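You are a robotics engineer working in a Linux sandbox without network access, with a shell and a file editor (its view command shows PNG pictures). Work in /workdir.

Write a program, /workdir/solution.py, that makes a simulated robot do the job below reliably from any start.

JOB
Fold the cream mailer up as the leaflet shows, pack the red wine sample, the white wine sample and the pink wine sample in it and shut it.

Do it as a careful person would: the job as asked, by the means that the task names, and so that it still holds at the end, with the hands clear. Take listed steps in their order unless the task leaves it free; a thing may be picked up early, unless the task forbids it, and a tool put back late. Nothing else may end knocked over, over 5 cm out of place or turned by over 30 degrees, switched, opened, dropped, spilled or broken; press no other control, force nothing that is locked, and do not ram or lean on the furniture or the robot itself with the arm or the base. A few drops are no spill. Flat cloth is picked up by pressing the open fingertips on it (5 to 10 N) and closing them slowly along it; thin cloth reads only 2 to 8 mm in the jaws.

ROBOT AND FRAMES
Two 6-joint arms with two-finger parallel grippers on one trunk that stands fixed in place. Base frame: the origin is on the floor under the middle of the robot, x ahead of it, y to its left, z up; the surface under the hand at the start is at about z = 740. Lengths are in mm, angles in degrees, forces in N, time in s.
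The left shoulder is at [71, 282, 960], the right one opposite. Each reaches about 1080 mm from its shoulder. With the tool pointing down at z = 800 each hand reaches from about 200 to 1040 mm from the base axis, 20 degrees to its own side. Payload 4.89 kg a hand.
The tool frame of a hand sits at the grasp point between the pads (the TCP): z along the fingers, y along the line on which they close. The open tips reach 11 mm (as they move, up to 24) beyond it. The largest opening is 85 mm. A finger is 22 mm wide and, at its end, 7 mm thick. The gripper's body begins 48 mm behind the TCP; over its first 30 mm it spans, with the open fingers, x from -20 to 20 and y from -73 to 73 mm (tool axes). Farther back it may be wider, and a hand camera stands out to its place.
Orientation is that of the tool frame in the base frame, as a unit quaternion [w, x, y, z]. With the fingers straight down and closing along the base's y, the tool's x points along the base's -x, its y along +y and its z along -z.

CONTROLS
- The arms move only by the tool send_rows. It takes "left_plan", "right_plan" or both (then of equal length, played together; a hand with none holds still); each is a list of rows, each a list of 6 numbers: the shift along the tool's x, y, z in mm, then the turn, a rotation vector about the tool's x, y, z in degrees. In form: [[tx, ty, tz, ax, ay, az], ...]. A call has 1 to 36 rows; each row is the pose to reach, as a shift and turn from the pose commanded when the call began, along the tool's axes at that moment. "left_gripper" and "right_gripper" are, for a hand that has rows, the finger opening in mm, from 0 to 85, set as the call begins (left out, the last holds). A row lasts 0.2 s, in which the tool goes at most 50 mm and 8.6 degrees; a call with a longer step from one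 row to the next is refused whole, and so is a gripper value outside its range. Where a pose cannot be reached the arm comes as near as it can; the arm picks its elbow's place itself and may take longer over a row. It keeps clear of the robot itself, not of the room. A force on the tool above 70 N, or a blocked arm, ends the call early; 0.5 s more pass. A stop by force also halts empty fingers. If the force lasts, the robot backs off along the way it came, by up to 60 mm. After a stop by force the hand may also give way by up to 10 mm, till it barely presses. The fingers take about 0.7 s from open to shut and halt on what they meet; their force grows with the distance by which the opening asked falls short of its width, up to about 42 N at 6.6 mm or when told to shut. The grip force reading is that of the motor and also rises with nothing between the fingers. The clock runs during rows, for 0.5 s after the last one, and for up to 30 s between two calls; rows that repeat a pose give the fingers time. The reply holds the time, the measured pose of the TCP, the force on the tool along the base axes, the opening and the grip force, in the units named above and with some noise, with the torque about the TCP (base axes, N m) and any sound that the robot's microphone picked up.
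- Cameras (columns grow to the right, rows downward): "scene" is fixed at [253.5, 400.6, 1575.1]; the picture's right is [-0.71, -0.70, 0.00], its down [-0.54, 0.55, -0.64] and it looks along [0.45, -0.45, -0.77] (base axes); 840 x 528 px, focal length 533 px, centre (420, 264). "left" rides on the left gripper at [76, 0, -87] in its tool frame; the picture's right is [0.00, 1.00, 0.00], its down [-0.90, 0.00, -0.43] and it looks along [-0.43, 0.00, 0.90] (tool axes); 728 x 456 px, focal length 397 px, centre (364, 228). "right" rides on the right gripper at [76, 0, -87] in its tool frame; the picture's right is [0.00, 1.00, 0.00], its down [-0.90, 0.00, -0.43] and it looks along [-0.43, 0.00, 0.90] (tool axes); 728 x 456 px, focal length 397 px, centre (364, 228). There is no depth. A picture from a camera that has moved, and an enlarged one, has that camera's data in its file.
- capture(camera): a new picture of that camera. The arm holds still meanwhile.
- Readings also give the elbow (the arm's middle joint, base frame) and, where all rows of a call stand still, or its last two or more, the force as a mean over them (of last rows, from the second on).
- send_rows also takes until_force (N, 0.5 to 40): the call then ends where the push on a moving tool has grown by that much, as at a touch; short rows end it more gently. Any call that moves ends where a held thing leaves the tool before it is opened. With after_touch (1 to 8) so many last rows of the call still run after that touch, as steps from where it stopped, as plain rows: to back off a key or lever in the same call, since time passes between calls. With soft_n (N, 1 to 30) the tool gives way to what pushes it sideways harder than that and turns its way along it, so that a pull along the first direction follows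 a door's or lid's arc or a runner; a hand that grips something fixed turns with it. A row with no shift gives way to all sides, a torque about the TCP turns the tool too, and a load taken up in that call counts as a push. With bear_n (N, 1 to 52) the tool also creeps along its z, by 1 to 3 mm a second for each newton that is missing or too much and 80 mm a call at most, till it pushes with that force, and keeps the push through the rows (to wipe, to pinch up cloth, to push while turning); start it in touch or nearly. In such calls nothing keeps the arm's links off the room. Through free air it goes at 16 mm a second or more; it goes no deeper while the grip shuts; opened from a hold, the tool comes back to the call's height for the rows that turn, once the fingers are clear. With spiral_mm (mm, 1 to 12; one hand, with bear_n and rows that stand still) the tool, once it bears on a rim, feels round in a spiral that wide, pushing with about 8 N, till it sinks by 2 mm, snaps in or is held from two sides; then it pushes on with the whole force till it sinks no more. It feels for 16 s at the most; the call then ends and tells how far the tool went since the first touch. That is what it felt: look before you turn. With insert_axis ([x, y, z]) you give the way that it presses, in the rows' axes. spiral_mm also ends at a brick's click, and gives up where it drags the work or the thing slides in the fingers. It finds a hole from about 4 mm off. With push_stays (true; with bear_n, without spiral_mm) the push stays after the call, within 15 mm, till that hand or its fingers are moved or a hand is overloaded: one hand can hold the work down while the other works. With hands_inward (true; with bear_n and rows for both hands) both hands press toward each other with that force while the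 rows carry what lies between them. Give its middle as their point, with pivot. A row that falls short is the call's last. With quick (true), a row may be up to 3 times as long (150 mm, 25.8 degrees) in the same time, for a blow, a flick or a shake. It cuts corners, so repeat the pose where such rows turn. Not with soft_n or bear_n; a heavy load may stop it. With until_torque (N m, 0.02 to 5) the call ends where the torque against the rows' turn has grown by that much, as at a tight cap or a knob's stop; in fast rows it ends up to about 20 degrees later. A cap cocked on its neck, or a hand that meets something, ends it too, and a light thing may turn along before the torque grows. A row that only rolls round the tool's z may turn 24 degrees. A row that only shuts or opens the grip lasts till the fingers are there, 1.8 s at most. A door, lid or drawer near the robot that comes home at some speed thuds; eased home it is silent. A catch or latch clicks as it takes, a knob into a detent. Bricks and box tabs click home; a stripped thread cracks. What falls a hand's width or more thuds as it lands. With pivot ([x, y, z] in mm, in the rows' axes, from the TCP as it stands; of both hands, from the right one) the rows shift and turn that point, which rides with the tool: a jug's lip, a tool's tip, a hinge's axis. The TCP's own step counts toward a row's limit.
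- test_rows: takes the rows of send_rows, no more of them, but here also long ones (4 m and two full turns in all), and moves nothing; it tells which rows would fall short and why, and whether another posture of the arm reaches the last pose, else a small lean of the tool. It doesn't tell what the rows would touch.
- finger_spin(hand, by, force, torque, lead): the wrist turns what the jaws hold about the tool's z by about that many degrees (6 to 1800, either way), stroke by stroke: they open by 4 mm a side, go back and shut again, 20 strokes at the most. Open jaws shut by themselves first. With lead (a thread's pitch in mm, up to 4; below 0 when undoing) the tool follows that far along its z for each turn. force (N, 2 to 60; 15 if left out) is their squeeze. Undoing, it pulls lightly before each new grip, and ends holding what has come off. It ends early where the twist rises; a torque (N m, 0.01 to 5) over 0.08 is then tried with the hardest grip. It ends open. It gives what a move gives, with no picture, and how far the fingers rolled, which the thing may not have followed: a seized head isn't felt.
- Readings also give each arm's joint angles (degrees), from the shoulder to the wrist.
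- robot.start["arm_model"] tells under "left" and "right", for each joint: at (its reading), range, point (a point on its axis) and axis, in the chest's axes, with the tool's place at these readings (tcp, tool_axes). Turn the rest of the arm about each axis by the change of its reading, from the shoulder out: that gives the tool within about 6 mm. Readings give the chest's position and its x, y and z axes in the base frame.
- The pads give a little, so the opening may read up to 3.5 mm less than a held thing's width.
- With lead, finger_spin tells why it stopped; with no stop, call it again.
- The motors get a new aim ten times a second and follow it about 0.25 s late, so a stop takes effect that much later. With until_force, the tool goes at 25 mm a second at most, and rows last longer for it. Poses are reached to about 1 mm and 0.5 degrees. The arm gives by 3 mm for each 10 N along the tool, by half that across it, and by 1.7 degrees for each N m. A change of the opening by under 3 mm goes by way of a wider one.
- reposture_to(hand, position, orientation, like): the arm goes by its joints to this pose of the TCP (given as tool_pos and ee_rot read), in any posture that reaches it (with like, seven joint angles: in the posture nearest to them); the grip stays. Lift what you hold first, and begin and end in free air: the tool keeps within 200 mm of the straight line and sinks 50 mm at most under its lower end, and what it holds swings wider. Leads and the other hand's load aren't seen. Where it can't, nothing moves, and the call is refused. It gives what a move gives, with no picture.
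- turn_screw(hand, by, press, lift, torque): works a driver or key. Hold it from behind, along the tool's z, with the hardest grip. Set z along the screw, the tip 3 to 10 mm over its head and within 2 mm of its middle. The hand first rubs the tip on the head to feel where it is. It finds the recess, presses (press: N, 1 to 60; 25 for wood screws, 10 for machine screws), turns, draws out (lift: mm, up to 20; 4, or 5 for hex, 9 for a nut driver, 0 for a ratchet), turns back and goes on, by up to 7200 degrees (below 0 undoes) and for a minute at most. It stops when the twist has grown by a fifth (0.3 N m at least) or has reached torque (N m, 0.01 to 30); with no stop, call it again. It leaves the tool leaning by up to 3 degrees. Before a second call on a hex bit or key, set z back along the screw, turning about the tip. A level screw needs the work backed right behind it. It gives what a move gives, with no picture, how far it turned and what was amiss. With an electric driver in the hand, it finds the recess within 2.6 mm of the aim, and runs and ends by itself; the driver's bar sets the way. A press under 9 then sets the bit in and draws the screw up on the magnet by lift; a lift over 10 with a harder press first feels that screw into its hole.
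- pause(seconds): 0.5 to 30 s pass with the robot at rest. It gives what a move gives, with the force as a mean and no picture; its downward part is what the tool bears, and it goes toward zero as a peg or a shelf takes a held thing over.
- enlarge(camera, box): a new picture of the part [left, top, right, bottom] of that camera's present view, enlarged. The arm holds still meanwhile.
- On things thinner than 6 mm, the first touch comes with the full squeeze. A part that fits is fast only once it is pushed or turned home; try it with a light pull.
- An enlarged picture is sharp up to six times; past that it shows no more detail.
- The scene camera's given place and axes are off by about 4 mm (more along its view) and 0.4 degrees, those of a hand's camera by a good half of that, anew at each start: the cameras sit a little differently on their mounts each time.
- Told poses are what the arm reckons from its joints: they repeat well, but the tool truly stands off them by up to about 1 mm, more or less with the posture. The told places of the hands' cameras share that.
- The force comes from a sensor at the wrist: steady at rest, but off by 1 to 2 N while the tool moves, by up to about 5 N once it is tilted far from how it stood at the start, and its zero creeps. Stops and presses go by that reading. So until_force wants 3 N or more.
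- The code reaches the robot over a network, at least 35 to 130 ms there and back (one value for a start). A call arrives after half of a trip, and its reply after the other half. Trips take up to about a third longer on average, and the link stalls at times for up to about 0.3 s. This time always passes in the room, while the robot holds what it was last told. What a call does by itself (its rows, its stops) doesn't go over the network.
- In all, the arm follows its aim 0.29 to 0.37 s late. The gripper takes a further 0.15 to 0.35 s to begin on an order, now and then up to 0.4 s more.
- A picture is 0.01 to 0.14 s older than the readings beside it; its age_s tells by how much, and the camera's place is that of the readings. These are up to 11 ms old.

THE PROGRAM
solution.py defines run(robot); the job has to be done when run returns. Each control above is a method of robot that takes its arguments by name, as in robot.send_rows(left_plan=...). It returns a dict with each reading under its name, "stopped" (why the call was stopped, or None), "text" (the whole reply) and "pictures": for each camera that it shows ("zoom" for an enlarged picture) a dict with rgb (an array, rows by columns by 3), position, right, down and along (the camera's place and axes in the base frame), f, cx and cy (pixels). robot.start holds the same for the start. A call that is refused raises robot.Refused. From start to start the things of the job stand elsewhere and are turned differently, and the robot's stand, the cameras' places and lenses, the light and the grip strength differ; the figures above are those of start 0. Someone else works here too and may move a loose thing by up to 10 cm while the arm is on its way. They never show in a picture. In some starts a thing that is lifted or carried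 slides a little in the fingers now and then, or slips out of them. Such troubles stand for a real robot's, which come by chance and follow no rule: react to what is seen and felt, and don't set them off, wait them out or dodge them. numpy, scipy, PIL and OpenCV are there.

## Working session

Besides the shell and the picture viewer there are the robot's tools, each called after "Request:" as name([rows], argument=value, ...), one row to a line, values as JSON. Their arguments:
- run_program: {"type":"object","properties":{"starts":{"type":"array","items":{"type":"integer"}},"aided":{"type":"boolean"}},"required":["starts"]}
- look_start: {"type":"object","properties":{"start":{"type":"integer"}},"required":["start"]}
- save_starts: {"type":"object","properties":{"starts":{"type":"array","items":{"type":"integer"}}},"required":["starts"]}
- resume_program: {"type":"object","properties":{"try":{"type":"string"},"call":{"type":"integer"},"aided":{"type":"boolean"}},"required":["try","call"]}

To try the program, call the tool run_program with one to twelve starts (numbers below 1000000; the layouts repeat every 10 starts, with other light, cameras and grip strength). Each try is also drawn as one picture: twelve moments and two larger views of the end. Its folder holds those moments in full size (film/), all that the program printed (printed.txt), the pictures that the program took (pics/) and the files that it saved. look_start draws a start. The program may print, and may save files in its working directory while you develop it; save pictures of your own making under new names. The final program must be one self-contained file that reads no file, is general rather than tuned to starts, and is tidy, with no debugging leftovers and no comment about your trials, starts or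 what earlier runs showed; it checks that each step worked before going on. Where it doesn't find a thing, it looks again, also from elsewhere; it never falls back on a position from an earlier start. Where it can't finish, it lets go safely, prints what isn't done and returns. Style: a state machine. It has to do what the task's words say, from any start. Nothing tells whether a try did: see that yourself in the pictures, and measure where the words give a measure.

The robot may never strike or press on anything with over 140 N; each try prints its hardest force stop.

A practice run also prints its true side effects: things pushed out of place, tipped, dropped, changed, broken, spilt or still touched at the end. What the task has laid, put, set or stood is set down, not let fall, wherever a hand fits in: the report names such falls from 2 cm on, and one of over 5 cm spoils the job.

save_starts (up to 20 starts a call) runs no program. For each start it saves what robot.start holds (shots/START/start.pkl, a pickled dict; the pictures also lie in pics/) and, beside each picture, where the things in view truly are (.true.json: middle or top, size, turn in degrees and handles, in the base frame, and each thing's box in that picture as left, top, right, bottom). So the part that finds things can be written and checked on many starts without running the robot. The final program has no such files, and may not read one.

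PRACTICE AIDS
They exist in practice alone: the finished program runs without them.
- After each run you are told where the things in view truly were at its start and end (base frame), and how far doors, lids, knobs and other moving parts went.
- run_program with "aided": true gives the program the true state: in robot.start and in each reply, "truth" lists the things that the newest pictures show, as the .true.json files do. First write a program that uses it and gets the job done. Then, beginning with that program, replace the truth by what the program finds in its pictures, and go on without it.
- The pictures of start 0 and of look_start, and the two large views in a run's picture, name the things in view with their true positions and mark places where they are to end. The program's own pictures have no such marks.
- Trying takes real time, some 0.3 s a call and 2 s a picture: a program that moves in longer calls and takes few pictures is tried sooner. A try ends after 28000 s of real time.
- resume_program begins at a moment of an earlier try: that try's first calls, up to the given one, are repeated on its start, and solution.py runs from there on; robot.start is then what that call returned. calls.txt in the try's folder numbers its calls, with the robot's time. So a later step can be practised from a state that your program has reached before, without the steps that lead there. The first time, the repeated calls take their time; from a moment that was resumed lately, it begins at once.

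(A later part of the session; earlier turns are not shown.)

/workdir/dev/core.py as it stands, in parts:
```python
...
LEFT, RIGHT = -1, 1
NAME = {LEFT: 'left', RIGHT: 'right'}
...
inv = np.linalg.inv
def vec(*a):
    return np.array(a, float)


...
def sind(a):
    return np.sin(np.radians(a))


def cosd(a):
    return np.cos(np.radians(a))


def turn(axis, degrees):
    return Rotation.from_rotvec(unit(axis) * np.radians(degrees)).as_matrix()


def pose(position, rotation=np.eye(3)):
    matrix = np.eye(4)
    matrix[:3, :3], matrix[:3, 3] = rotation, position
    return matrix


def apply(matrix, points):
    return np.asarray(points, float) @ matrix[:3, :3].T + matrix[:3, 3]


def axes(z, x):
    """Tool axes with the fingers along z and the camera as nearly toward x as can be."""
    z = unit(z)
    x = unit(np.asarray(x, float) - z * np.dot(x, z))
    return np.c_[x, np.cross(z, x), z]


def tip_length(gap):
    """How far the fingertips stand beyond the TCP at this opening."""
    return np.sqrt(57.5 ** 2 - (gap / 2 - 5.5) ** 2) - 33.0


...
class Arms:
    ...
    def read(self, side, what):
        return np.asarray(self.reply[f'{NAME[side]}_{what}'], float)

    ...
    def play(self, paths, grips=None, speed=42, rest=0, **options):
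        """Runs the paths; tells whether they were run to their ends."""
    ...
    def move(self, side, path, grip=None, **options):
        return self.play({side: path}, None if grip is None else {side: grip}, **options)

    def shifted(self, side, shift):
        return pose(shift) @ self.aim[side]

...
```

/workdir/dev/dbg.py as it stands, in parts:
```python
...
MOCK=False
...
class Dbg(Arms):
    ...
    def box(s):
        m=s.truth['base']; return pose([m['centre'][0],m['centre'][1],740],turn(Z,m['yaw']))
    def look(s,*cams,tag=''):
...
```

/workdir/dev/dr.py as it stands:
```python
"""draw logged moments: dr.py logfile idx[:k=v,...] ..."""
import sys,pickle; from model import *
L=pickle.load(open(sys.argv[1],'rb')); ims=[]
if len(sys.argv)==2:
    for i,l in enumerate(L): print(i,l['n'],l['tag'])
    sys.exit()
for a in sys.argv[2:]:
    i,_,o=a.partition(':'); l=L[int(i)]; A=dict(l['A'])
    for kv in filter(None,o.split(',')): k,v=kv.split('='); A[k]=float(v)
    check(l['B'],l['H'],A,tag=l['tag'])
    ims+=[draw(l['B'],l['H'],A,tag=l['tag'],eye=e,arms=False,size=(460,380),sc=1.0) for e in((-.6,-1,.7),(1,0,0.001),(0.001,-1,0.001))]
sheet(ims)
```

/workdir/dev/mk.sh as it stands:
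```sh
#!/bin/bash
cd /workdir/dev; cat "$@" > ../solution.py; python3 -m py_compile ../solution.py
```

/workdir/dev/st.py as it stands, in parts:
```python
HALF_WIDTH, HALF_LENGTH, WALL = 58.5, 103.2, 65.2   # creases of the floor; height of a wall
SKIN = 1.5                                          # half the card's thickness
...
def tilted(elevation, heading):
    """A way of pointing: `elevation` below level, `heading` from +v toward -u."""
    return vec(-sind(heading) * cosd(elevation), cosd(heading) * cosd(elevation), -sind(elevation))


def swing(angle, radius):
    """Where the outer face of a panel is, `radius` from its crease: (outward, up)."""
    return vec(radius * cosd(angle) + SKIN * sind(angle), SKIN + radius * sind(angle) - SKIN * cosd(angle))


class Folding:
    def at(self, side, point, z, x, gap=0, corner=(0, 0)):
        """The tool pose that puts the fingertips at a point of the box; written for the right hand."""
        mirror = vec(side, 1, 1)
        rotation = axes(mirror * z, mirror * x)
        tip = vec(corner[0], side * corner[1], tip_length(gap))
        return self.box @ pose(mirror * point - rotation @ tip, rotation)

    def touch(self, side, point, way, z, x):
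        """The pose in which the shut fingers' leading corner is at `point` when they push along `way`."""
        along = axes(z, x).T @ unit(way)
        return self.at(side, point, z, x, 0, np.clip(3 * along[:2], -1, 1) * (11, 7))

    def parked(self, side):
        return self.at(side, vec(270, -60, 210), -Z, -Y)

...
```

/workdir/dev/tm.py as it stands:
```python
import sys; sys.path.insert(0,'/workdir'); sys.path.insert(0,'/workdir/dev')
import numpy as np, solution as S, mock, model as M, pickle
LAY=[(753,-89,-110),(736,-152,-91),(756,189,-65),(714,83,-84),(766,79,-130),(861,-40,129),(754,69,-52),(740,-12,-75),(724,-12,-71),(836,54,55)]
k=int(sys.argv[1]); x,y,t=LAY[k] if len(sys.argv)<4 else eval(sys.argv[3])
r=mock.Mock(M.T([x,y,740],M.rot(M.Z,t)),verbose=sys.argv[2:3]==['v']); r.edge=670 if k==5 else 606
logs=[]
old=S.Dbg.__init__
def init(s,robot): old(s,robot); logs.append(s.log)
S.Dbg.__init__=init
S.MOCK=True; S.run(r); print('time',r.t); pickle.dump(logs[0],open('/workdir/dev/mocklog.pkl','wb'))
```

View /workdir/pics/m.png

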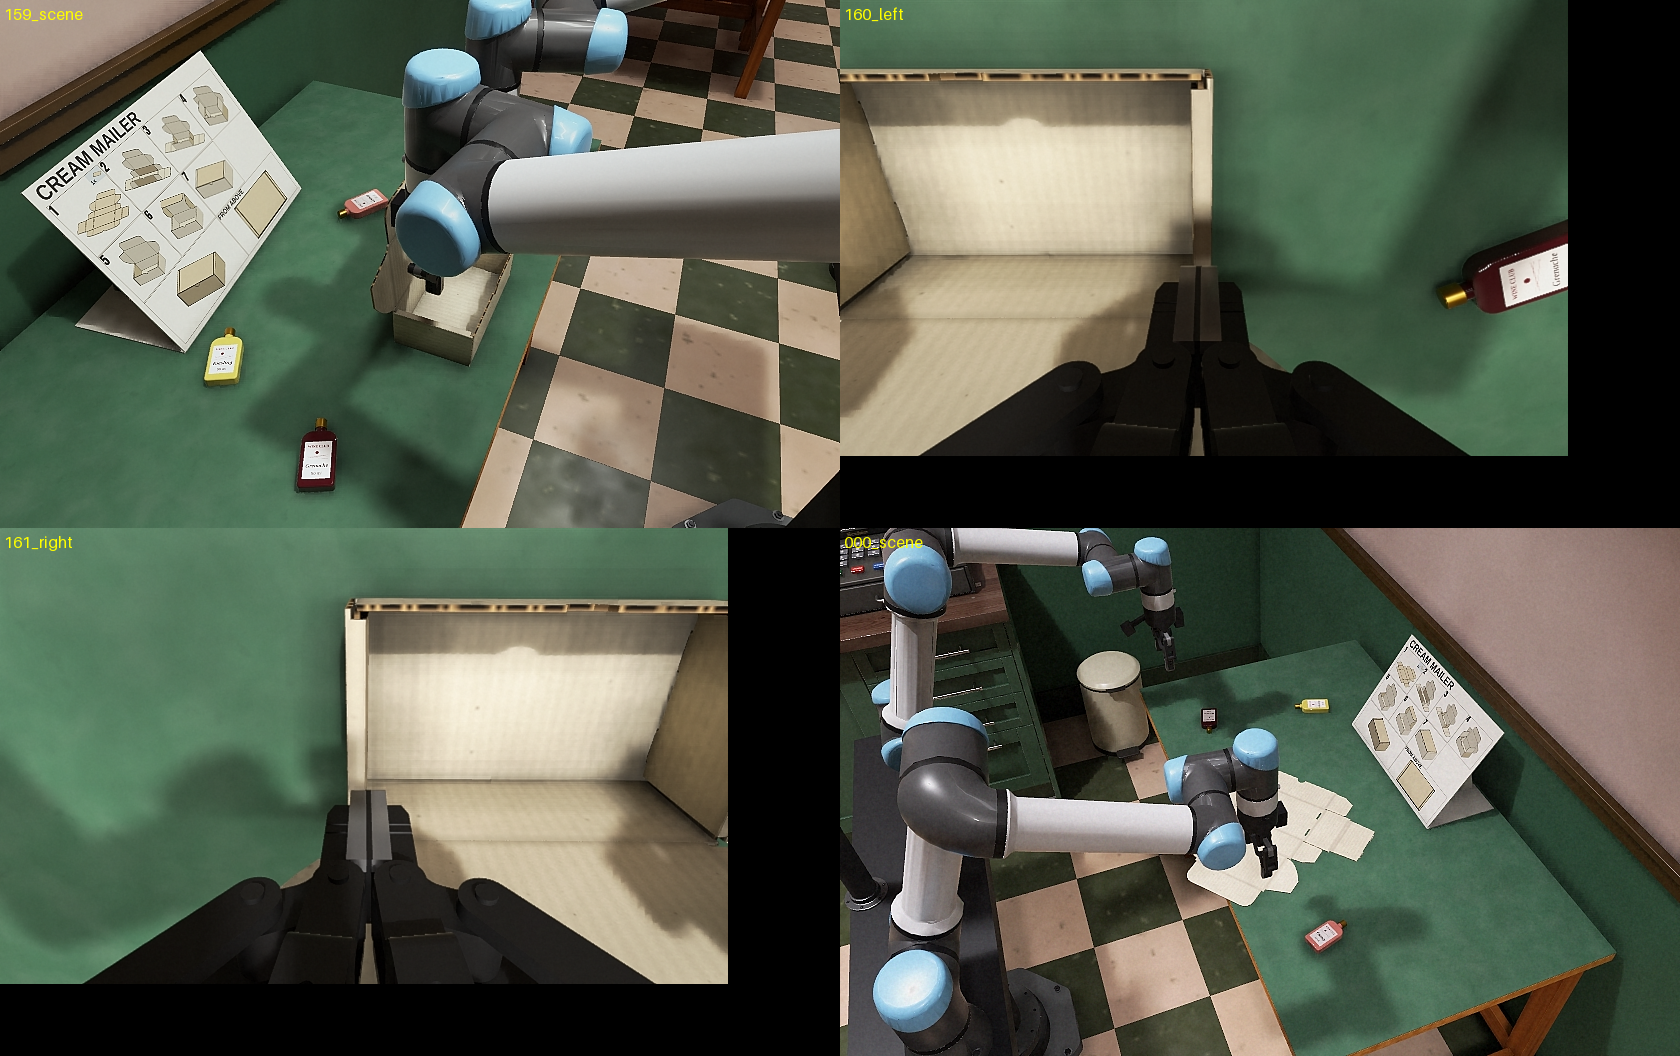

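```bash
cd /workdir/dev; cat > pk.py <<'EOF'


BERTHS = (-62, 62, 0)                               # where the bottles lie across the box
BODY = -9.0                                         # middle of a bottle's body, from the middle of its length


class Packing:
    def grasp(self, bottle, end, pitch, height=0):
        """The tool pose on a lying bottle; the camera is toward this end, and the hand leans that way."""
        z = vec(0, -end * sind(pitch), -cosd(pitch))
        return bottle @ pose(vec(0, BODY, height + 3 + 11 * sind(pitch)) - tip_length(46) * z, axes(z, end * Y))

    def pick(self, side, bottle, end, pitch):
        a = self.arms
        over = lambda height: self.grasp(bottle, end, pitch, height)
        a.move(side, [over(110), over(25)], grip=70)
        a.move(side, [over(0)], speed=10)
        a.move(side, [over(0)], grip=0)
        a.move(side, [over(35)], speed=15)

    def lay(self, side, end, pitch, berth):
        a = self.arms
        u = np.clip(berth, -30, 30)
        lying = lambda u: self.box @ pose((u, 4, 3), turn(Z, 90 + 90 * end))
        over = lambda u, height: self.grasp(lying(u), end, pitch, height)
        v = apply(inv(self.box), a.aim[side][:3, 3])[1]
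        wide = pose(self.box[:3, 1] * v) @ over(side * 280, 35)
        a.move(side, [wide, over(side * 250, 35), over(side * 190, 80), over(u, 80), over(u, 12)], speed=35)
        a.move(side, [over(u, -0.5)], speed=4, rest=1)
        a.move(side, [a.aim[side]], grip=51, rest=3)
        if u != berth:
            way = np.sign(berth)
            finger = lambda u, height: self.at(side, vec(side * u, -2, height), tilted(78, 0), -Y)
            a.move(side, [over(u, 26)], speed=12)
            a.move(side, [finger(u - way * 40, 30)] * 3 + [finger(u - way * 40, 8), finger(berth - way * 34, 8),
                                                         finger(berth - way * 40, 8)], grip=0, speed=10)
        else:
            a.move(side, [over(u, 26)], speed=12)
        a.move(side, [over(0, 100), over(side * 280, 100)])


HINGE = vec(59.5, WALL + SKIN)                      # the lid's crease (v, height)
LID = 113.3


def on_lid(opening, along, inward, u=0.0):
    """A point that rides with the lid, when that stands open by this angle."""
    return vec(u, HINGE[0] - along * cosd(opening) - inward * sind(opening),
               HINGE[1] + along * sind(opening) - inward * cosd(opening))


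def on_flap(opening, fold, along, outward, u=0.0):
    return on_lid(opening, LID + along * cosd(fold) + outward * sind(fold), along * sind(fold) - outward * cosd(fold), u)


class Shutting:
    def on_flap_edge(self, side, along, gap=0, opening=90, fold=0):
        z = on_flap(opening, fold, 0, 0) - on_flap(opening, fold, 1, 0)
        return self.at(side, on_flap(opening, fold, along, 0, 25), z, X, gap)

    def hold_lid(self, side):
        a = self.arms
        over = lambda along, gap: self.on_flap_edge(side, along, gap, 92)
        a.move(side, [self.at(side, vec(200, 0, 275), -Z, X - Y), over(95, 45), over(-6, 3)], grip=45)
        a.move(side, [over(-6, 3)], grip=0)

    def leave_lid(self, side):
        a = self.arms
        a.move(side, [a.aim[side]], grip=45, rest=2)
        a.move(side, [self.on_flap_edge(side, 95, 45, 92), self.at(side, vec(270, 0, 275), -Z, -Y)])

    def wing(self, side):
        a = self.arms

        def push(angle, radius=43, along=68):
            out, inward = swing(angle, radius) - (0, SKIN)
            heading = 90 + np.interp(angle, (0, 60, 150), (12, 0, -18))
            return self.touch(side, on_lid(92, along, inward, 92 + out), vec(-sind(angle), -cosd(angle), 0), tilted(35, heading), -Y)
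        a.move(side, [push(-20, 150, 120), push(-20, 100), push(-20)], grip=0)
        a.move(side, [push(t) for t in range(0, 141, 10)], speed=12, rest=1)
        for t in (150, 160, 170, 176):
            a.move(side, [push(t)], rest=1); a.look('scene', -side, tag=f'wing {t}')
        a.move(side, [push(t) for t in (150, 125, 100, 75)] + [push(70, 90), self.at(side, vec(270, -20, 200), tilted(50, 90), -Y)], speed=25)
        a.look('scene', side, tag='wing')

    def crease_flap(self, side):
        a = self.arms
        hold = lambda fold, along=22, gap=3: self.on_flap_edge(side, along, gap, 92 + fold / 8, fold)
        a.move(side, [a.aim[side]], grip=14, rest=2)
        a.move(side, [hold(0)], speed=15)
        a.move(side, [hold(0)], grip=0)
        a.move(side, [hold(t) for t in range(6, 103, 6)], speed=20, rest=1)
        a.look('scene', -side, tag='flap bent')
        back = lambda along, gap: self.on_flap_edge(side, along, gap, 94, 55)
        a.move(side, [hold(t) for t in (90, 80, 70)] + [back(22, 3)], speed=20)
        a.move(side, [back(22, 3)], grip=35, rest=2)
        a.move(side, [back(95, 35)])
        a.look('scene', -side, tag='flap')

    def behind_top(self, opening, along, u=50):
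        normal = on_lid(opening, 0, 1) - on_lid(opening, 0, 0)
        return self.touch(RIGHT, on_lid(opening, along, -SKIN, u), normal, tilted(45, 90 + opening / 6), -Y)

    def before_flap(self, opening, fold, along=33, room=0):
        normal = on_flap(opening, fold, 0, 0) - on_flap(opening, fold, 0, 1)
        return self.touch(LEFT, on_flap(opening, fold, along, SKIN + room, 35), normal,
                          tilted(np.interp(opening, (25, 90), (38, 70)), 25), -Z)

    def close_lid(self):
        a, top, flap = self.arms, self.behind_top, self.before_flap
        reach = lambda opening: np.interp(opening, (55, 70, 90), (38, 60, 90))
        a.play({RIGHT: [top(104, 150, 230), top(104, 90, 130), top(104, 90)],
                LEFT: [flap(92, 50, 33, 70), flap(92, 50, 33, 15)]}, {LEFT: 0, RIGHT: 0})
        a.play({RIGHT: [top(104, 90), top(92, 90)], LEFT: [flap(92, t) for t in range(55, 106, 10)]}, speed=12)
        a.look('scene', LEFT, tag='flap in')
        for span in ((86, 80, 75), (70, 65, 60), (54, 48, 42, 36), (32, 28, 24)):
            a.play({RIGHT: [top(t, reach(t)) for t in span], LEFT: [flap(t, 109) for t in span]}, speed=8, rest=1)
            a.look('scene', LEFT, tag=f'lid {span[-1]}')
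        a.move(LEFT, [flap(24, 109, 25, 30), self.parked(LEFT)])
        a.move(RIGHT, [top(23, 90, 10)] + [top(t, 95, 10) for t in (18, 12, 6, 2, -1.5)], speed=10, rest=2)
        a.look('scene', RIGHT, tag='pressed')
        a.move(RIGHT, [a.shifted(RIGHT, 100 * Z)], speed=20)
        a.look('scene', RIGHT, tag='shut')
EOF
cat > r3.py <<'EOF'

class Job(Folding,Packing,Shutting): pass
def pack(f,a):
    for (n,c,yaw,side,end,pitch),berth in zip((('red',(801,374),-155,LEFT,-1,12),('pink',(980,-104),-32,RIGHT,-1,20),('white',(1004,289),-152,LEFT,-1,18)),BERTHS):
        b=pose([*c,740],turn(Z,yaw))
        if not MOCK:
            m=inv(a.aim[side])@f.grasp(b,end,0); r=a.robot.test_rows(**{NAME[side]+'_plan':[[*map(float,m[:3,3]),*map(float,Rotation.from_matrix(m[:3,:3]).as_rotvec(degrees=True))]]}); print(r)
        f.pick(side,b,end,pitch); a.look(side,tag='picked'); f.lay(side,end,pitch,berth); a.look('scene',tag='laid')
        print({k:(t['centre'],t['yaw']) for k,t in a.truth.items() if k in('red','white','pink')})
def run(robot):
    f=Job(); a=f.arms=Dbg(robot); f.edge=606
    a.look(RIGHT); a.B=f.box=a.box()
    if MOCK: a.play({s:[f.at(s,vec(98,0,130),-Z,-Y)] for s in NAME})
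    a.play({s:[f.at(s,vec(280,-10,150),-Z,-Y)] for s in NAME})
    pack(f,a)
    if not MOCK: return
    f.hold_lid(RIGHT); f.wing(LEFT); f.leave_lid(RIGHT); f.hold_lid(LEFT); f.wing(RIGHT); f.crease_flap(LEFT); f.close_lid()
EOF
./mk.sh core.py dbg.py st.py pk.py r3.py; python3 tm.py 3 q "(730,62,-90)" | cut -c1-110 | sed 's/(\[np.*//'
```

```text
#1 LOOK   
#8 LOOK picked  
#15 LOOK laid  
{}
#20 LOOK picked  
#27 LOOK laid  
{}
#28 t=50 left 11rows D=805 q5=73 q6=66 dq=22 gg=427 aa=406 tab=39 arm=144 q3=96 <<<<
#32 LOOK picked  
#38 LOOK laid  
{}
#39 t=70 right 16rows D=830 q5=89 q6=67 dq=19 gg=205 aa=224 tab=135 arm=247 q3=99 <<<< UNREACH12
#45 LOOK wing 150  
#48 LOOK wing 160  
#51 LOOK wing 170  
#54 LOOK wing 176  
#57 LOOK wing  
#59 t=89 right 15rows D=830 q5=89 q6=67 dq=16 gg=250 aa=277 tab=213 arm=330 q3=69 <<<< UNREACH2
#66 LOOK wing 150  
#69 LOOK wing 160  
#72 LOOK wing 170  
#75 LOOK wing 176  
#78 LOOK wing  
#84 LOOK flap bent  
#89 LOOK flap  
#93 LOOK flap in  
#96 LOOK lid 75  
#99 LOOK lid 60  
#102 LOOK lid 36  
#105 LOOK lid 24  
#109 LOOK pressed  
#112 LOOK shut  
time 142.20000000000002
```

```bash
cd /workdir/dev; python3 - <<'EOF'
s=open('pk.py').read()
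i=s.index("    def on_flap_edge"); j=s.index("    def wing(")
s=s[:i]+'''    def on_flap_edge(self, side, along, gap=3, opening=92, fold=0):
        """The fingers astride the tuck flap, their tips this far from its crease."""
        z = (on_flap(opening, fold, 0, 0) - on_flap(opening, fold, 1, 0)) * cosd(30) - X * sind(30)
        return self.at(side, on_flap(opening, fold, along, 0, 10 + along / 2), z, X, gap)

    def hold_lid(self, side):
        a = self.arms
        clear = self.on_flap_edge(side, 85, 45)
        a.move(side, [pose(self.box[:3, 0] * side * 150) @ clear, clear, self.on_flap_edge(side, 20)], grip=45)
        a.move(side, [a.aim[side]], grip=0)

    def leave_lid(self, side):
        a = self.arms
        clear = self.on_flap_edge(side, 85, 45)
        a.move(side, [a.aim[side]], grip=45, rest=2)
        a.move(side, [clear, pose(self.box[:3, 0] * side * 200) @ clear])

'''+s[j:]
i=s.index("        hold = lambda fold, along=22"); j=s.index("        a.move(side, [hold(t) for t in range(6")
s=s[:i]+"        hold = lambda fold: self.on_flap_edge(side, 20, 3, 92 + fold / 8, fold)\n"+s[j:]
s=s.replace("back(22, 3)","back(20, 3)")
open('pk.py','w').write(s)
EOF
./mk.sh core.py dbg.py st.py pk.py r3.py; python3 tm.py 3 q "(730,62,-90)" | cut -c1-110 | sed 's/(\[np.*//' | grep -v LOOK; python3 dr.py mocklog.pkl | tr '\n' ';'
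```

```text
{}
{}
#28 t=50 left 11rows D=805 q5=73 q6=66 dq=22 gg=427 aa=406 tab=39 arm=144 q3=96 <<<<
{}
#79 t=112 left 18rows D=668 q5=60 q6=90 dq=9 gg=283 aa=328 tab=118 arm=-10 q3=103 <<<<
#82 t=115 left 8rows D=530 q5=66 q6=89 dq=6 gg=281 aa=328 tab=127 arm=15 q3=104 <<<<
time 139.40000000000003
0 1 ;1 8 picked;2 15 laid;3 20 picked;4 27 laid;5 32 picked;6 38 laid;7 45 wing 150;8 48 wing 160;9 51 wing 170;10 54 wing 176;11 57 wing;12 66 wing 150;13 69 wing 160;14 72 wing 170;15 75 wing 176;16 78 wing;17 81 flap bent;18 86 flap;19 90 flap in;20 93 lid 75;21 96 lid 60;22 99 lid 36;23 102 lid 24;24 106 pressed;25 109 shut;
```

```bash
cd /workdir/dev; B=fw=90,bw=90,low=90,row=90,lwt=90,rwt=90,liw=90,riw=90,lfe=90,rfe=90,lbe=90,rbe=90; python3 dr.py mocklog.pkl 10:$B,llw=172,lid=-2 17:$B,llw=85,rlw=85,lid=-15,tf=102 19:$B,llw=85,rlw=85,lid=-2,tf=105 23:$B,llw=90,rlw=90,lid=66,tf=109
```

```text
wing 176 | l D551 q[ -3  42  95 158  38 -15] lid:pad1.9 llw:pad-1.4 | r D729 q[ 14  48  54 108  61  73] tf:pad-1.3 | grips 82 arms 154
flap bent | l D543 q[  8  58  97 242  68  90] ARMLOW -10 tf:pad-1.4 | r D573 q[ -8  27  91 111  50  11] | grips 286 arms 328
flap in | l D603 q[ 14  33  85 138  86  11] tf:pad-1.4 | r D736 q[ 8 55 52 99 45 -1] lid:spr-0.7 tf:spr0.4 rlw:spr3.9 | grips 74 arms 127
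lid 24 | l D408 q[ 13  43 120 214  81   7] fw:pad-0.6 tf:pad-0.9 | r D652 q[  9  50  74 130  45 -10] lid:pad1.0 | grips 104 arms 190
```

View /workdir/pics/v.png

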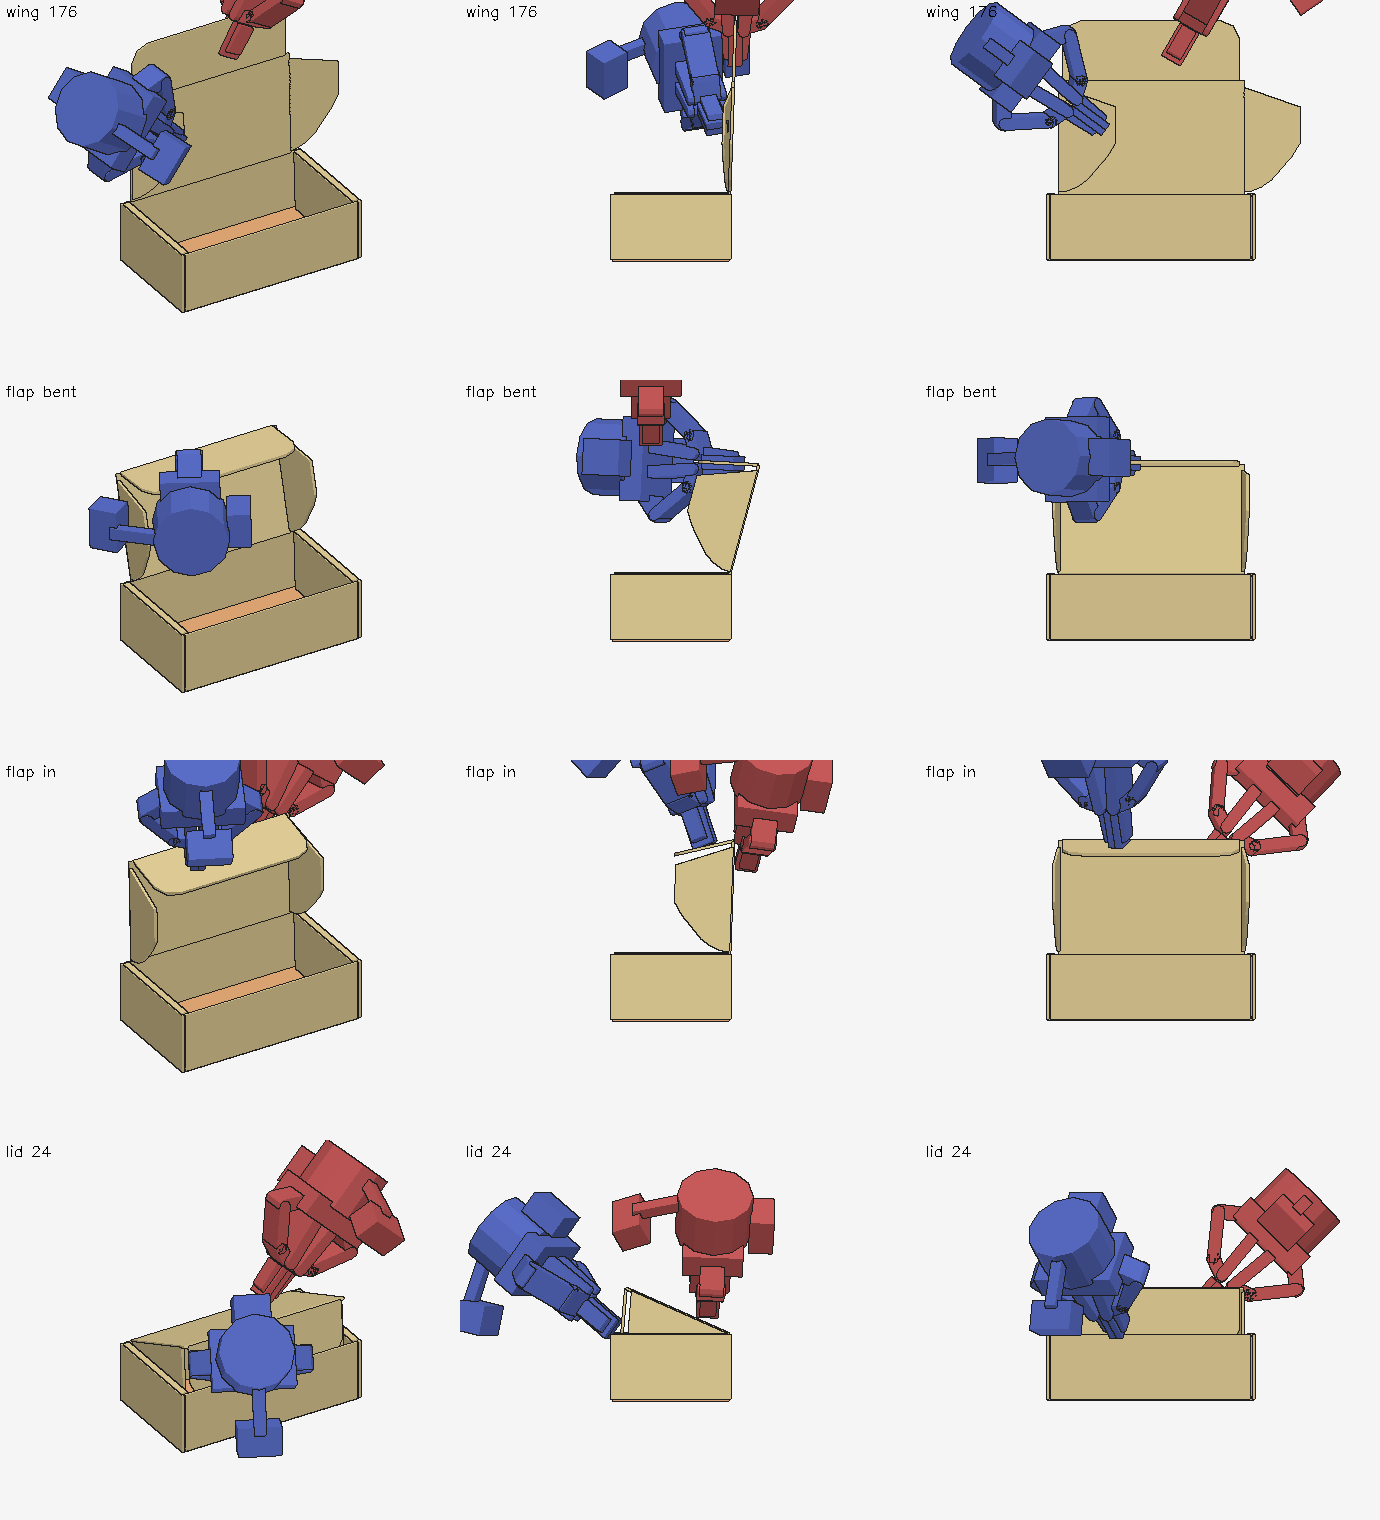

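```bash
cd /workdir/dev; sed -i 's/92 + fold \/ 8, fold/92 + fold \/ 4.5, fold/; s/tilted(45, 90 + opening \/ 6)/tilted(45, 90 + opening \/ 4)/; s/def before_flap(self, opening, fold, along=33, room=0)/def before_flap(self, opening, fold, along=28, room=0)/' pk.py; ./mk.sh core.py dbg.py st.py pk.py r3.py; python3 tm.py 3 q "(730,62,-90)" | cut -c1-110 | sed 's/(\[np.*//' | grep -v LOOK; tail -2 ../runs/023_start3/calls.txt
```

```text
{}
{}
#28 t=50 left 11rows D=805 q5=73 q6=66 dq=22 gg=427 aa=406 tab=39 arm=144 q3=96 <<<<
{}
time 139.00000000000003
129 237.3 s capture
130 237.4 s capture
```

Request:
resume_program(try="023_start3", call=130, aided=true)

```text
start 3: the program ran to its end; ended at 315 s after 41 calls; force stops 0; side effects: none; picture: runs/024_start3/film.png
truly, at the start (base frame, mm): cream mailer middle [714.0, 83.0, 741.0], turned -84.0 degrees; red wine sample middle [801.0, 374.0, 748.0], turned -155.0 degrees; cream mailer inside top [718.0, 84.0, 743.0], turned -84.0 degrees; white wine sample middle [1004.0, 289.0, 748.0], turned -152.0 degrees; pink wine sample middle [980.0, -104.0, 748.0], turned -32.0 degrees; cream mailer left front ear middle [611.0, 198.0, 741.0], turned to -0.0 degrees (shut 90.0, open 0.0); cream mailer left inner wall middle [691.0, 289.0, 741.0], turned to 0.0 degrees (shut 90.0, open 0.0); cream mailer left wall top middle [695.0, 254.0, 741.0], turned to 0.0 degrees (shut 90.0, open 0.0); cream mailer left outer wall middle [699.0, 218.0, 741.0], turned to -0.0 degrees (shut 90.0, open 0.0); cream mailer right front ear middle [639.0, -52.0, 741.0], turned to -0.0 degrees (shut 90.0, open 0.0); cream mailer right inner wall middle [737.0, -123.0, 741.0], turned to 0.0 degrees (shut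 90.0, open 0.0); cream mailer right wall top middle [734.0, -88.0, 741.0], turned to 0.0 degrees (shut 90.0, open 0.0); cream mailer front wall middle [624.0, 73.0, 741.0], turned to 0.0 degrees (shut 90.0, open 0.0); cream mailer left back ear middle [789.0, 218.0, 741.0], turned to 0.0 degrees (shut 90.0, open 0.0); cream mailer right outer wall middle [730.0, -52.0, 741.0], turned to -0.0 degrees (shut 90.0, open 0.0); cream mailer right back ear middle [818.0, -32.0, 741.0], turned to 0.0 degrees (shut 90.0, open 0.0)
truly, at the end (base frame, mm): cream mailer middle [730.0, 64.0, 741.0], turned -90.0 degrees; white wine sample middle [945.0, 339.0, 748.0], turned -63.0 degrees; cream mailer left lid wing middle [804.0, 180.0, 863.0], turned to 0.0 degrees (shut 90.0, open 0.0); cream mailer right lid wing middle [805.0, -52.0, 863.0], turned to -0.7 degrees (shut 90.0, open 0.0); cream mailer right wall top middle [731.0, -36.0, 807.0], turned to 80.4 degrees (shut 90.0, open 0.0); cream mailer right outer wall middle [731.0, -40.0, 774.0], turned to 89.6 degrees (shut 90.0, open 0.0); cream mailer left outer wall middle [730.0, 168.0, 774.0], turned to 89.6 degrees (shut 90.0, open 0.0); cream mailer left front ear middle [694.0, 164.0, 775.0], turned to 89.5 degrees (shut 90.0, open 0.0); cream mailer lid middle [804.0, 64.0, 863.0], turned to -1.0 degrees (shut 90.0, open 0.0); cream mailer front wall middle [668.0, 64.0, 774.0], turned to 83.4 degrees (shut 90.0, open 0.0); cream mailer back wall middle [793.0, 64.0, 774.0], turned to 83.4 degrees (shut 90.0, open 0.0); cream mailer tuck flap middle [815.0, 64.0, 948.0], turned to -0.0 degrees (shut 90.0, open 0.0)
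truly, parts that move: cream mailer left front ear turns from 90 (shut) to 0 (open) degrees: -0 at the start, -0 to 89.8 on the way, 89.5 at the end; cream mailer left inner wall turns from 90 (shut) to 0 (open) degrees: 0 at the start, 0 to 105.7 on the way, 98.9 at the end; cream mailer left wall top turns from 90 (shut) to 0 (open) degrees: 0 at the start, 0 to 99.3 on the way, 80.4 at the end; cream mailer left outer wall turns from 90 (shut) to 0 (open) degrees: -0 at the start, -0 to 90.3 on the way, 89.6 at the end; cream mailer right front ear turns from 90 (shut) to 0 (open) degrees: -0 at the start, -0 to 91.7 on the way, 89.5 at the end; cream mailer right inner wall turns from 90 (shut) to 0 (open) degrees: 0 at the start, 0 to 109.1 on the way, 98.9 at the end; cream mailer right wall top turns from 90 (shut) to 0 (open) degrees: 0 at the start, 0 to 99.4 on the way, 80.4 at the end; cream mailer front wall turns from 90 (shut) to 0 (open) degrees: 0 at the start, 0 to 90.2 on the way, 83.4 at the end
': [730.0, 168.0, 774.0], 'moves': 'turns', 'axis': [1.0, 0.0, 0.0], 'pivot': [730.0, 167.0, 741.0], 'now': 89.6, 'shut_open': [90.0, 0.0]}, {'name': 'cream mailer left front ear', 'centre': [694.0, 164.0, 775.0], 'handles': [[715.0, 164.0, 774.0]], 'moves': 'turns', 'axis': [0.12, 0.0, -0.99], 'pivot': [668.0, 164.0, 775.0], 'now': 89.5, 'shut_open': [90.0, 0.0]}, {'name': 'cream mailer lid', 'centre': [804.0, 64.0, 863.0], 'moves': 'turns', 'axis': [0.0, -1.0, 0.0], 'pivot': [796.0, 64.0, 806.0], 'now': -1.0, 'shut_open': [90.0, 0.0]}, {'name': 'cream mailer front wall', 'centre': [668.0, 64.0, 774.0], 'moves': 'turns', 'axis': [0.0, 1.0, 0.0], 'pivot': [672.0, 64.0, 741.0], 'now': 83.4, 'shut_open': [90.0, 0.0]}, {'name': 'cream mailer tuck flap', 'centre':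 [815.0, 64.0, 948.0], 'handles': [[818.0, 64.0, 968.0]], 'moves': 'turns', 'axis': [0.0, -1.0, 0.0], 'pivot': [812.0, 64.0, 919.0], 'now': -0.0, 'shut_open': [90.0, 0.0]}], 'pictures': {}}
#27 t=294.6 (89) | l[-233.7  268.6   36.3] F[-1.6  0.7  1. ] g70.1 | r[279.   -3.7 106.4] F[-0.1  0.7 -0.1] g0.0 
#28 t=296.1 (90) | l[-233.4  268.7   11.3] F[-0.7 -0.5  1. ] g70.1 | r[279.1  -3.7 106.4] F[-0.4  0.3 -0.1] g0.0 
#29 t=298.2 (94) | l[-232.   269.5    6.2] F[-0.9  0.1  3.1] g45.9 | r[279.1  -3.7 106.4] F[-0.4  0.8 -0.2] g0.0 
#30 t=299.6 (96) | l[-231.6  269.5   40.9] F[-0.7 -0.2 -0.4] g45.9 | r[279.   -3.7 106.4] F[-0.3  0.4  0. ] g0.0 
#31 LOOK picked fw=83 lfe=90 lid=-1 llw=0 low=90 lwt=80 rlw=-1 tf=-0 ([730.0, 64.0, 741.0], -90.0, 0)
#32 t=303.3 (103) | l[-261.6   95.7   38.1] F[-1.4  1.3 -2.4] g0.0 | r[278.5  -3.  104.2] F[ 0.   1.3 -1.8] g0.0 ['stopped in row 15 (left hand): the held thing left the tool; the commanded pose is now the measured one']
#33 t=306.9 (108) | l[ 1.8 -3.4 22.4] F[-0.6 -0.4  0.2] g0.0 | r[279.   -3.8 106.6] F[-0.1  0.8 -0.3] g0.0 
#34 t=308.8 (111) | l[ 1.8 -3.4 10.6] F[-0.5 -0.1  0.1] g0.0 | r[279.   -3.8 106.6] F[-0.1  1.3 -0.3] g0.0 
#35 t=311.2 (114) | l[ 1.7 -4.4 13.9] F[-0.8 -0.2  0.4] g51.5 | r[279.   -3.8 106.6] F[-0.1  1.1 -0.3] g0.0 
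#36 t=312.6 (116) | l[ 1.6 -4.5 39.8] F[-0.8  0.  -0.3] g51.5 | r[279.   -3.8 106.6] F[-0.4  1.  -0.3] g0.0 
#37 t=315.1 (119) | l[-279.3   -4.5  113.8] F[-0.5 -0.1 -0.3] g51.5 | r[278.9  -3.7 106.6] F[-0.2  0.9 -0.3] g0.0 
#38 LOOK laid fw=83 lfe=90 lid=-1 llw=0 low=90 rlw=-1 tf=-0 ([730.0, 64.0, 741.0], -90.0, 0)
{'red': ([733.0, 125.0, 751.0], -89.0), 'white': ([945.0, 339.0, 748.0], -63.0), 'pink': ([733.0, 1.0, 751.0], -90.0)}
```

```bash
cd /workdir; cut -c1-260 runs/024_start3/printed.txt; grep -o "'stopped.\{0,700\}" runs/024_start3/printed.txt | cut -c1-700;  grep -o "'text.\{0,700\}" runs/024_start3/printed.txt | cut -c1-700
```

```text
#1 LOOK  lbe=90 lfe=90 liw=99 llw=0 low=90 lwt=80 rfe=90 riw=99 rlw=-1 row=90 rwt=80 ([730.0, 64.0, 741.0], -90.0, 0)
#2 t=238.8 (3) | l[-280.2   -9.7  149.7] F[-0.7  0.4 -0.1] g0.0 | r[280.4 -10.4 149.7] F[0.3 0.4 0.2] g0.0 
{'stopped': None, 'text': 'every row is in reach', 'every row is in reach': '', 'truth': [{'name': 'cream mailer', 'centre': [730.0, 64.0, 741.0], 'size': [206.0, 117.0, 3.0], 'yaw': -90.0, 'tilt': 0, 'foot_top_z': [740.0, 743.0]}, {'name': 'red wine sample', 
#3 t=242.0 (6) | l[-318.8   67.1   35. ] F[-0.3 -0.1  0.7] g70.4 | r[280.2 -10.3 149.8] F[-0.2  0.   0.4] g0.0 
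#4 t=243.4 (9) | l[-318.9   67.2   10.7] F[-0.9  0.3  0.3] g70.4 | r[280.2 -10.3 149.8] F[ 0.   0.4 -0.1] g0.0 
#5 t=245.6 (11) | l[-318.    67.6    5.2] F[-1.   0.2  3.5] g45.9 | r[280.2 -10.3 149.8] F[-0.5  0.3 -0.3] g0.0 
#6 t=246.9 (13) | l[-317.9   67.1   39.9] F[-0.8 -0.1 -0.3] g45.9 | r[280.1 -10.2 149.7] F[-0.3  0.4  0.1] g0.0 
#7 LOOK picked lbe=90 lfe=90 liw=99 llw=0 low=90 lwt=80 rfe=90 riw=99 rlw=-1 row=90 rwt=80 ([730.0, 64.0, 741.0], -90.0, 0)
#8 t=252.2 (24) | l[-29.5  -5.3  20.1] F[-0.6 -0.1 -0.5] g45.9 | r[280.2 -10.3 149.9] F[-0.3  0.8  0.3] g0.0 
#9 t=254.0 (27) | l[-29.9  -5.2   8.4] F[-1.2  0.3  1.9] g45.9 | r[280.2 -10.3 149.8] F[-0.5  0.9  0.1] g0.0 
#10 t=256.0 (29) | l[-29.7  -5.4   8.2] F[-0.5 -0.3  0.1] g51.1 | r[280.1 -10.3 149.8] F[ 0.   0.5 -0.2] g0.0 
#11 t=257.3 (31) | l[-30.1  -5.5  35.3] F[-0.8 -0.1  0.1] g51.1 | r[280.1 -10.3 149.8] F[ 0.1  0.8 -0.1] g0.0 
#12 t=261.1 (36) | l[-21.4  -2.2   7.9] F[-0.9  0.1 -0.1] g0.0 | r[280.1 -10.2 149.8] F[0.1 0.6 0.4] g0.0 
#13 t=264.7 (40) | l[-279.4   -4.2  105.2] F[-0.8 -0.1 -0.3] g0.0 | r[280.2 -10.3 149.7] F[-0.6  0.3  0.5] g0.0 
#14 LOOK laid lbe=90 lfe=90 liw=99 llw=0 low=90 lwt=80 rfe=90 riw=99 rlw=-1 row=90 rwt=80 ([730.0, 64.0, 741.0], -90.0, 0)
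{'red': ([733.0, 125.0, 751.0], -89.0), 'white': ([1004.0, 289.0, 748.0], -152.0), 'pink': ([980.0, -104.0, 748.0], -32.0)}
{'stopped': None, 'text': 'right hand would fall short: row 1 (row 1: joint 3 at its end (1 is at the shoulder); short by 46.0 mm and 8.0 degrees; no clear posture reaches the last pose from here; it does with the tool turned by [7.0, -29.0, 0.0] degrees about
#15 t=268.0 (45) | l[-278.6   -4.5  105.4] F[-1.  -0.1 -0.1] g0.0 | r[177.  244.9  36.4] F[-0.5  0.5  0.3] g70.4 
#16 t=269.4 (47) | l[-278.7   -4.4  105.3] F[-0.7 -0.1  0.1] g0.0 | r[177.2 244.4  11.5] F[-0.8  0.4  0.3] g70.4 
#17 t=271.6 (49) | l[-278.6   -4.4  105.3] F[-0.8  0.2 -0.1] g0.0 | r[175.7 245.5   6.4] F[-0.9  0.5  0.4] g45.9 
#18 t=272.9 (52) | l[-278.6   -4.4  105.3] F[-0.6 -0.4 -0.2] g0.0 | r[175.5 245.4  41. ] F[-0.6  0.7 -0.6] g45.9 
#19 LOOK picked fw=83 lfe=90 lid=-1 llw=0 low=90 lwt=80 rlw=-1 tf=-0 ([730.0, 64.0, 741.0], -90.0, 0)
#20 t=278.9 (63) | l[-278.8   -4.4  105.3] F[-1.   0.2  0.1] g0.0 | r[29.4 -5.1 21.8] F[-0.5  0.1 -0.7] g45.9 
#21 t=280.6 (67) | l[-278.9   -4.3  105.2] F[-0.5  0.   0.1] g0.0 | r[29.9 -4.9  9.4] F[-0.3  0.5 -0.7] g45.9 
#22 t=282.6 (70) | l[-278.9   -4.3  105.1] F[-0.6  0.1  0.1] g0.0 | r[29.9 -5.2 10.3] F[-0.2  1.  -0.5] g51.1 
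#23 t=283.9 (71) | l[-278.9   -4.3  105.1] F[-0.5  0.  -0.3] g0.0 | r[29.6 -5.3 36.9] F[-0.1  0.6 -0.6] g51.1 
#24 t=287.7 (77) | l[-278.7   -4.2  105.1] F[-0.5  0.1  0. ] g0.0 | r[21.8 -2.2  8.6] F[ 0.2  0.9 -0.6] g0.0 
#25 t=291.4 (83) | l[-279.    -4.3  105.2] F[-0.5  0.5  0.1] g0.0 | r[279.2  -3.3 106.7] F[-0.2  1.4 -0.4] g0.0 
#26 LOOK laid fw=83 lfe=90 lid=-1 llw=0 low=90 lwt=80 rlw=-1 tf=-0 ([730.0, 64.0, 741.0], -90.0, 0)
{'red': ([733.0, 125.0, 751.0], -89.0), 'white': ([1004.0, 289.0, 748.0], -152.0), 'pink': ([733.0, 3.0, 751.0], -91.0)}
{'stopped': None, 'text': 'left hand would fall short: row 1 (row 1: joint 3 at its end (1 is at the shoulder); short by 20.0 mm and 4.0 degrees; no clear posture reaches the last pose from here; it does with the tool turned by [14.0, -26.0, 0.0] degrees about
#27 t=294.6 (89) | l[-233.7  268.6   36.3] F[-1.6  0.7  1. ] g70.1 | r[279.   -3.7 106.4] F[-0.1  0.7 -0.1] g0.0 
#28 t=296.1 (90) | l[-233.4  268.7   11.3] F[-0.7 -0.5  1. ] g70.1 | r[279.1  -3.7 106.4] F[-0.4  0.3 -0.1] g0.0 
#29 t=298.2 (94) | l[-232.   269.5    6.2] F[-0.9  0.1  3.1] g45.9 | r[279.1  -3.7 106.4] F[-0.4  0.8 -0.2] g0.0 
#30 t=299.6 (96) | l[-231.6  269.5   40.9] F[-0.7 -0.2 -0.4] g45.9 | r[279.   -3.7 106.4] F[-0.3  0.4  0. ] g0.0 
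#31 LOOK picked fw=83 lfe=90 lid=-1 llw=0 low=90 lwt=80 rlw=-1 tf=-0 ([730.0, 64.0, 741.0], -90.0, 0)
#32 t=303.3 (103) | l[-261.6   95.7   38.1] F[-1.4  1.3 -2.4] g0.0 | r[278.5  -3.  104.2] F[ 0.   1.3 -1.8] g0.0 ['stopped in row 15 (left hand): the held thing left the tool; the commanded pose is now the measured one']
#33 t=306.9 (108) | l[ 1.8 -3.4 22.4] F[-0.6 -0.4  0.2] g0.0 | r[279.   -3.8 106.6] F[-0.1  0.8 -0.3] g0.0 
#34 t=308.8 (111) | l[ 1.8 -3.4 10.6] F[-0.5 -0.1  0.1] g0.0 | r[279.   -3.8 106.6] F[-0.1  1.3 -0.3] g0.0 
#35 t=311.2 (114) | l[ 1.7 -4.4 13.9] F[-0.8 -0.2  0.4] g51.5 | r[279.   -3.8 106.6] F[-0.1  1.1 -0.3] g0.0 
#36 t=312.6 (116) | l[ 1.6 -4.5 39.8] F[-0.8  0.  -0.3] g51.5 | r[279.   -3.8 106.6] F[-0.4  1.  -0.3] g0.0 
#37 t=315.1 (119) | l[-279.3   -4.5  113.8] F[-0.5 -0.1 -0.3] g51.5 | r[278.9  -3.7 106.6] F[-0.2  0.9 -0.3] g0.0 
#38 LOOK laid fw=83 lfe=90 lid=-1 llw=0 low=90 rlw=-1 tf=-0 ([730.0, 64.0, 741.0], -90.0, 0)
{'red': ([733.0, 125.0, 751.0], -89.0), 'white': ([945.0, 339.0, 748.0], -63.0), 'pink': ([733.0, 1.0, 751.0], -90.0)}
'stopped': None, 'text': 'every row is in reach', 'every row is in reach': '', 'truth': [{'name': 'cream mailer', 'centre': [730.0, 64.0, 741.0], 'size': [206.0, 117.0, 3.0], 'yaw': -90.0, 'tilt': 0, 'foot_top_z': [740.0, 743.0]}, {'name': 'red wine sample', 'centre': [801.0, 374.0, 748.0], 'size': [46.0, 96.0, 17.0], 'yaw': -155.0, 'tilt': 0, 'foot_top_z': [740.0, 757.0]}, {'name': 'cream mailer inside', 'top': [734.0, 64.0, 743.0], 'size': [162.0, 90.0], 'yaw': -90.0}, {'name': 'white wine sample', 'centre': [1004.0, 289.0, 748.0], 'size': [46.0, 96.0, 17.0], 'yaw': -152.0, 'tilt': 0, 'foot_top_z': [740.0, 757.0]}, {'name': 'pink wine sample', 'centre': [980.0, -104.0, 748.0], 'size': [46.
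'stopped': None, 'text': 'right hand would fall short: row 1 (row 1: joint 3 at its end (1 is at the shoulder); short by 46.0 mm and 8.0 degrees; no clear posture reaches the last pose from here; it does with the tool turned by [7.0, -29.0, 0.0] degrees about the base axes)', 'right hand would fall short': 'row 1 (row 1: joint 3 at its end (1 is at the shoulder); short by 46.0 mm and 8.0 degrees; no clear posture reaches the last pose from here; it does with the tool turned by [7.0, -29.0, 0.0] degrees about the base axes)', 'truth': [{'name': 'cream mailer', 'centre': [730.0, 64.0, 741.0], 'size': [206.0, 117.0, 3.0], 'yaw': -90.0, 'tilt': 0, 'foot_top_z': [740.0, 743.0]}, {'name': 'red win
'stopped': None, 'text': 'left hand would fall short: row 1 (row 1: joint 3 at its end (1 is at the shoulder); short by 20.0 mm and 4.0 degrees; no clear posture reaches the last pose from here; it does with the tool turned by [14.0, -26.0, 0.0] degrees about the base axes)', 'left hand would fall short': 'row 1 (row 1: joint 3 at its end (1 is at the shoulder); short by 20.0 mm and 4.0 degrees; no clear posture reaches the last pose from here; it does with the tool turned by [14.0, -26.0, 0.0] degrees about the base axes)', 'truth': [{'name': 'cream mailer', 'centre': [730.0, 64.0, 741.0], 'size': [206.0, 117.0, 3.0], 'yaw': -90.0, 'tilt': 0, 'foot_top_z': [740.0, 743.0]}, {'name': 'red win
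'stopped in row 15 (left hand): the held thing left the tool; the commanded pose is now the measured one']
'text': 'every row is in reach', 'every row is in reach': '', 'truth': [{'name': 'cream mailer', 'centre': [730.0, 64.0, 741.0], 'size': [206.0, 117.0, 3.0], 'yaw': -90.0, 'tilt': 0, 'foot_top_z': [740.0, 743.0]}, {'name': 'red wine sample', 'centre': [801.0, 374.0, 748.0], 'size': [46.0, 96.0, 17.0], 'yaw': -155.0, 'tilt': 0, 'foot_top_z': [740.0, 757.0]}, {'name': 'cream mailer inside', 'top': [734.0, 64.0, 743.0], 'size': [162.0, 90.0], 'yaw': -90.0}, {'name': 'white wine sample', 'centre': [1004.0, 289.0, 748.0], 'size': [46.0, 96.0, 17.0], 'yaw': -152.0, 'tilt': 0, 'foot_top_z': [740.0, 757.0]}, {'name': 'pink wine sample', 'centre': [980.0, -104.0, 748.0], 'size': [46.0, 96.0, 17.0], '
'text': 'right hand would fall short: row 1 (row 1: joint 3 at its end (1 is at the shoulder); short by 46.0 mm and 8.0 degrees; no clear posture reaches the last pose from here; it does with the tool turned by [7.0, -29.0, 0.0] degrees about the base axes)', 'right hand would fall short': 'row 1 (row 1: joint 3 at its end (1 is at the shoulder); short by 46.0 mm and 8.0 degrees; no clear posture reaches the last pose from here; it does with the tool turned by [7.0, -29.0, 0.0] degrees about the base axes)', 'truth': [{'name': 'cream mailer', 'centre': [730.0, 64.0, 741.0], 'size': [206.0, 117.0, 3.0], 'yaw': -90.0, 'tilt': 0, 'foot_top_z': [740.0, 743.0]}, {'name': 'red wine sample', 'centr
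'text': 'left hand would fall short: row 1 (row 1: joint 3 at its end (1 is at the shoulder); short by 20.0 mm and 4.0 degrees; no clear posture reaches the last pose from here; it does with the tool turned by [14.0, -26.0, 0.0] degrees about the base axes)', 'left hand would fall short': 'row 1 (row 1: joint 3 at its end (1 is at the shoulder); short by 20.0 mm and 4.0 degrees; no clear posture reaches the last pose from here; it does with the tool turned by [14.0, -26.0, 0.0] degrees about the base axes)', 'truth': [{'name': 'cream mailer', 'centre': [730.0, 64.0, 741.0], 'size': [206.0, 117.0, 3.0], 'yaw': -90.0, 'tilt': 0, 'foot_top_z': [740.0, 743.0]}, {'name': 'red wine sample', 'centr
```

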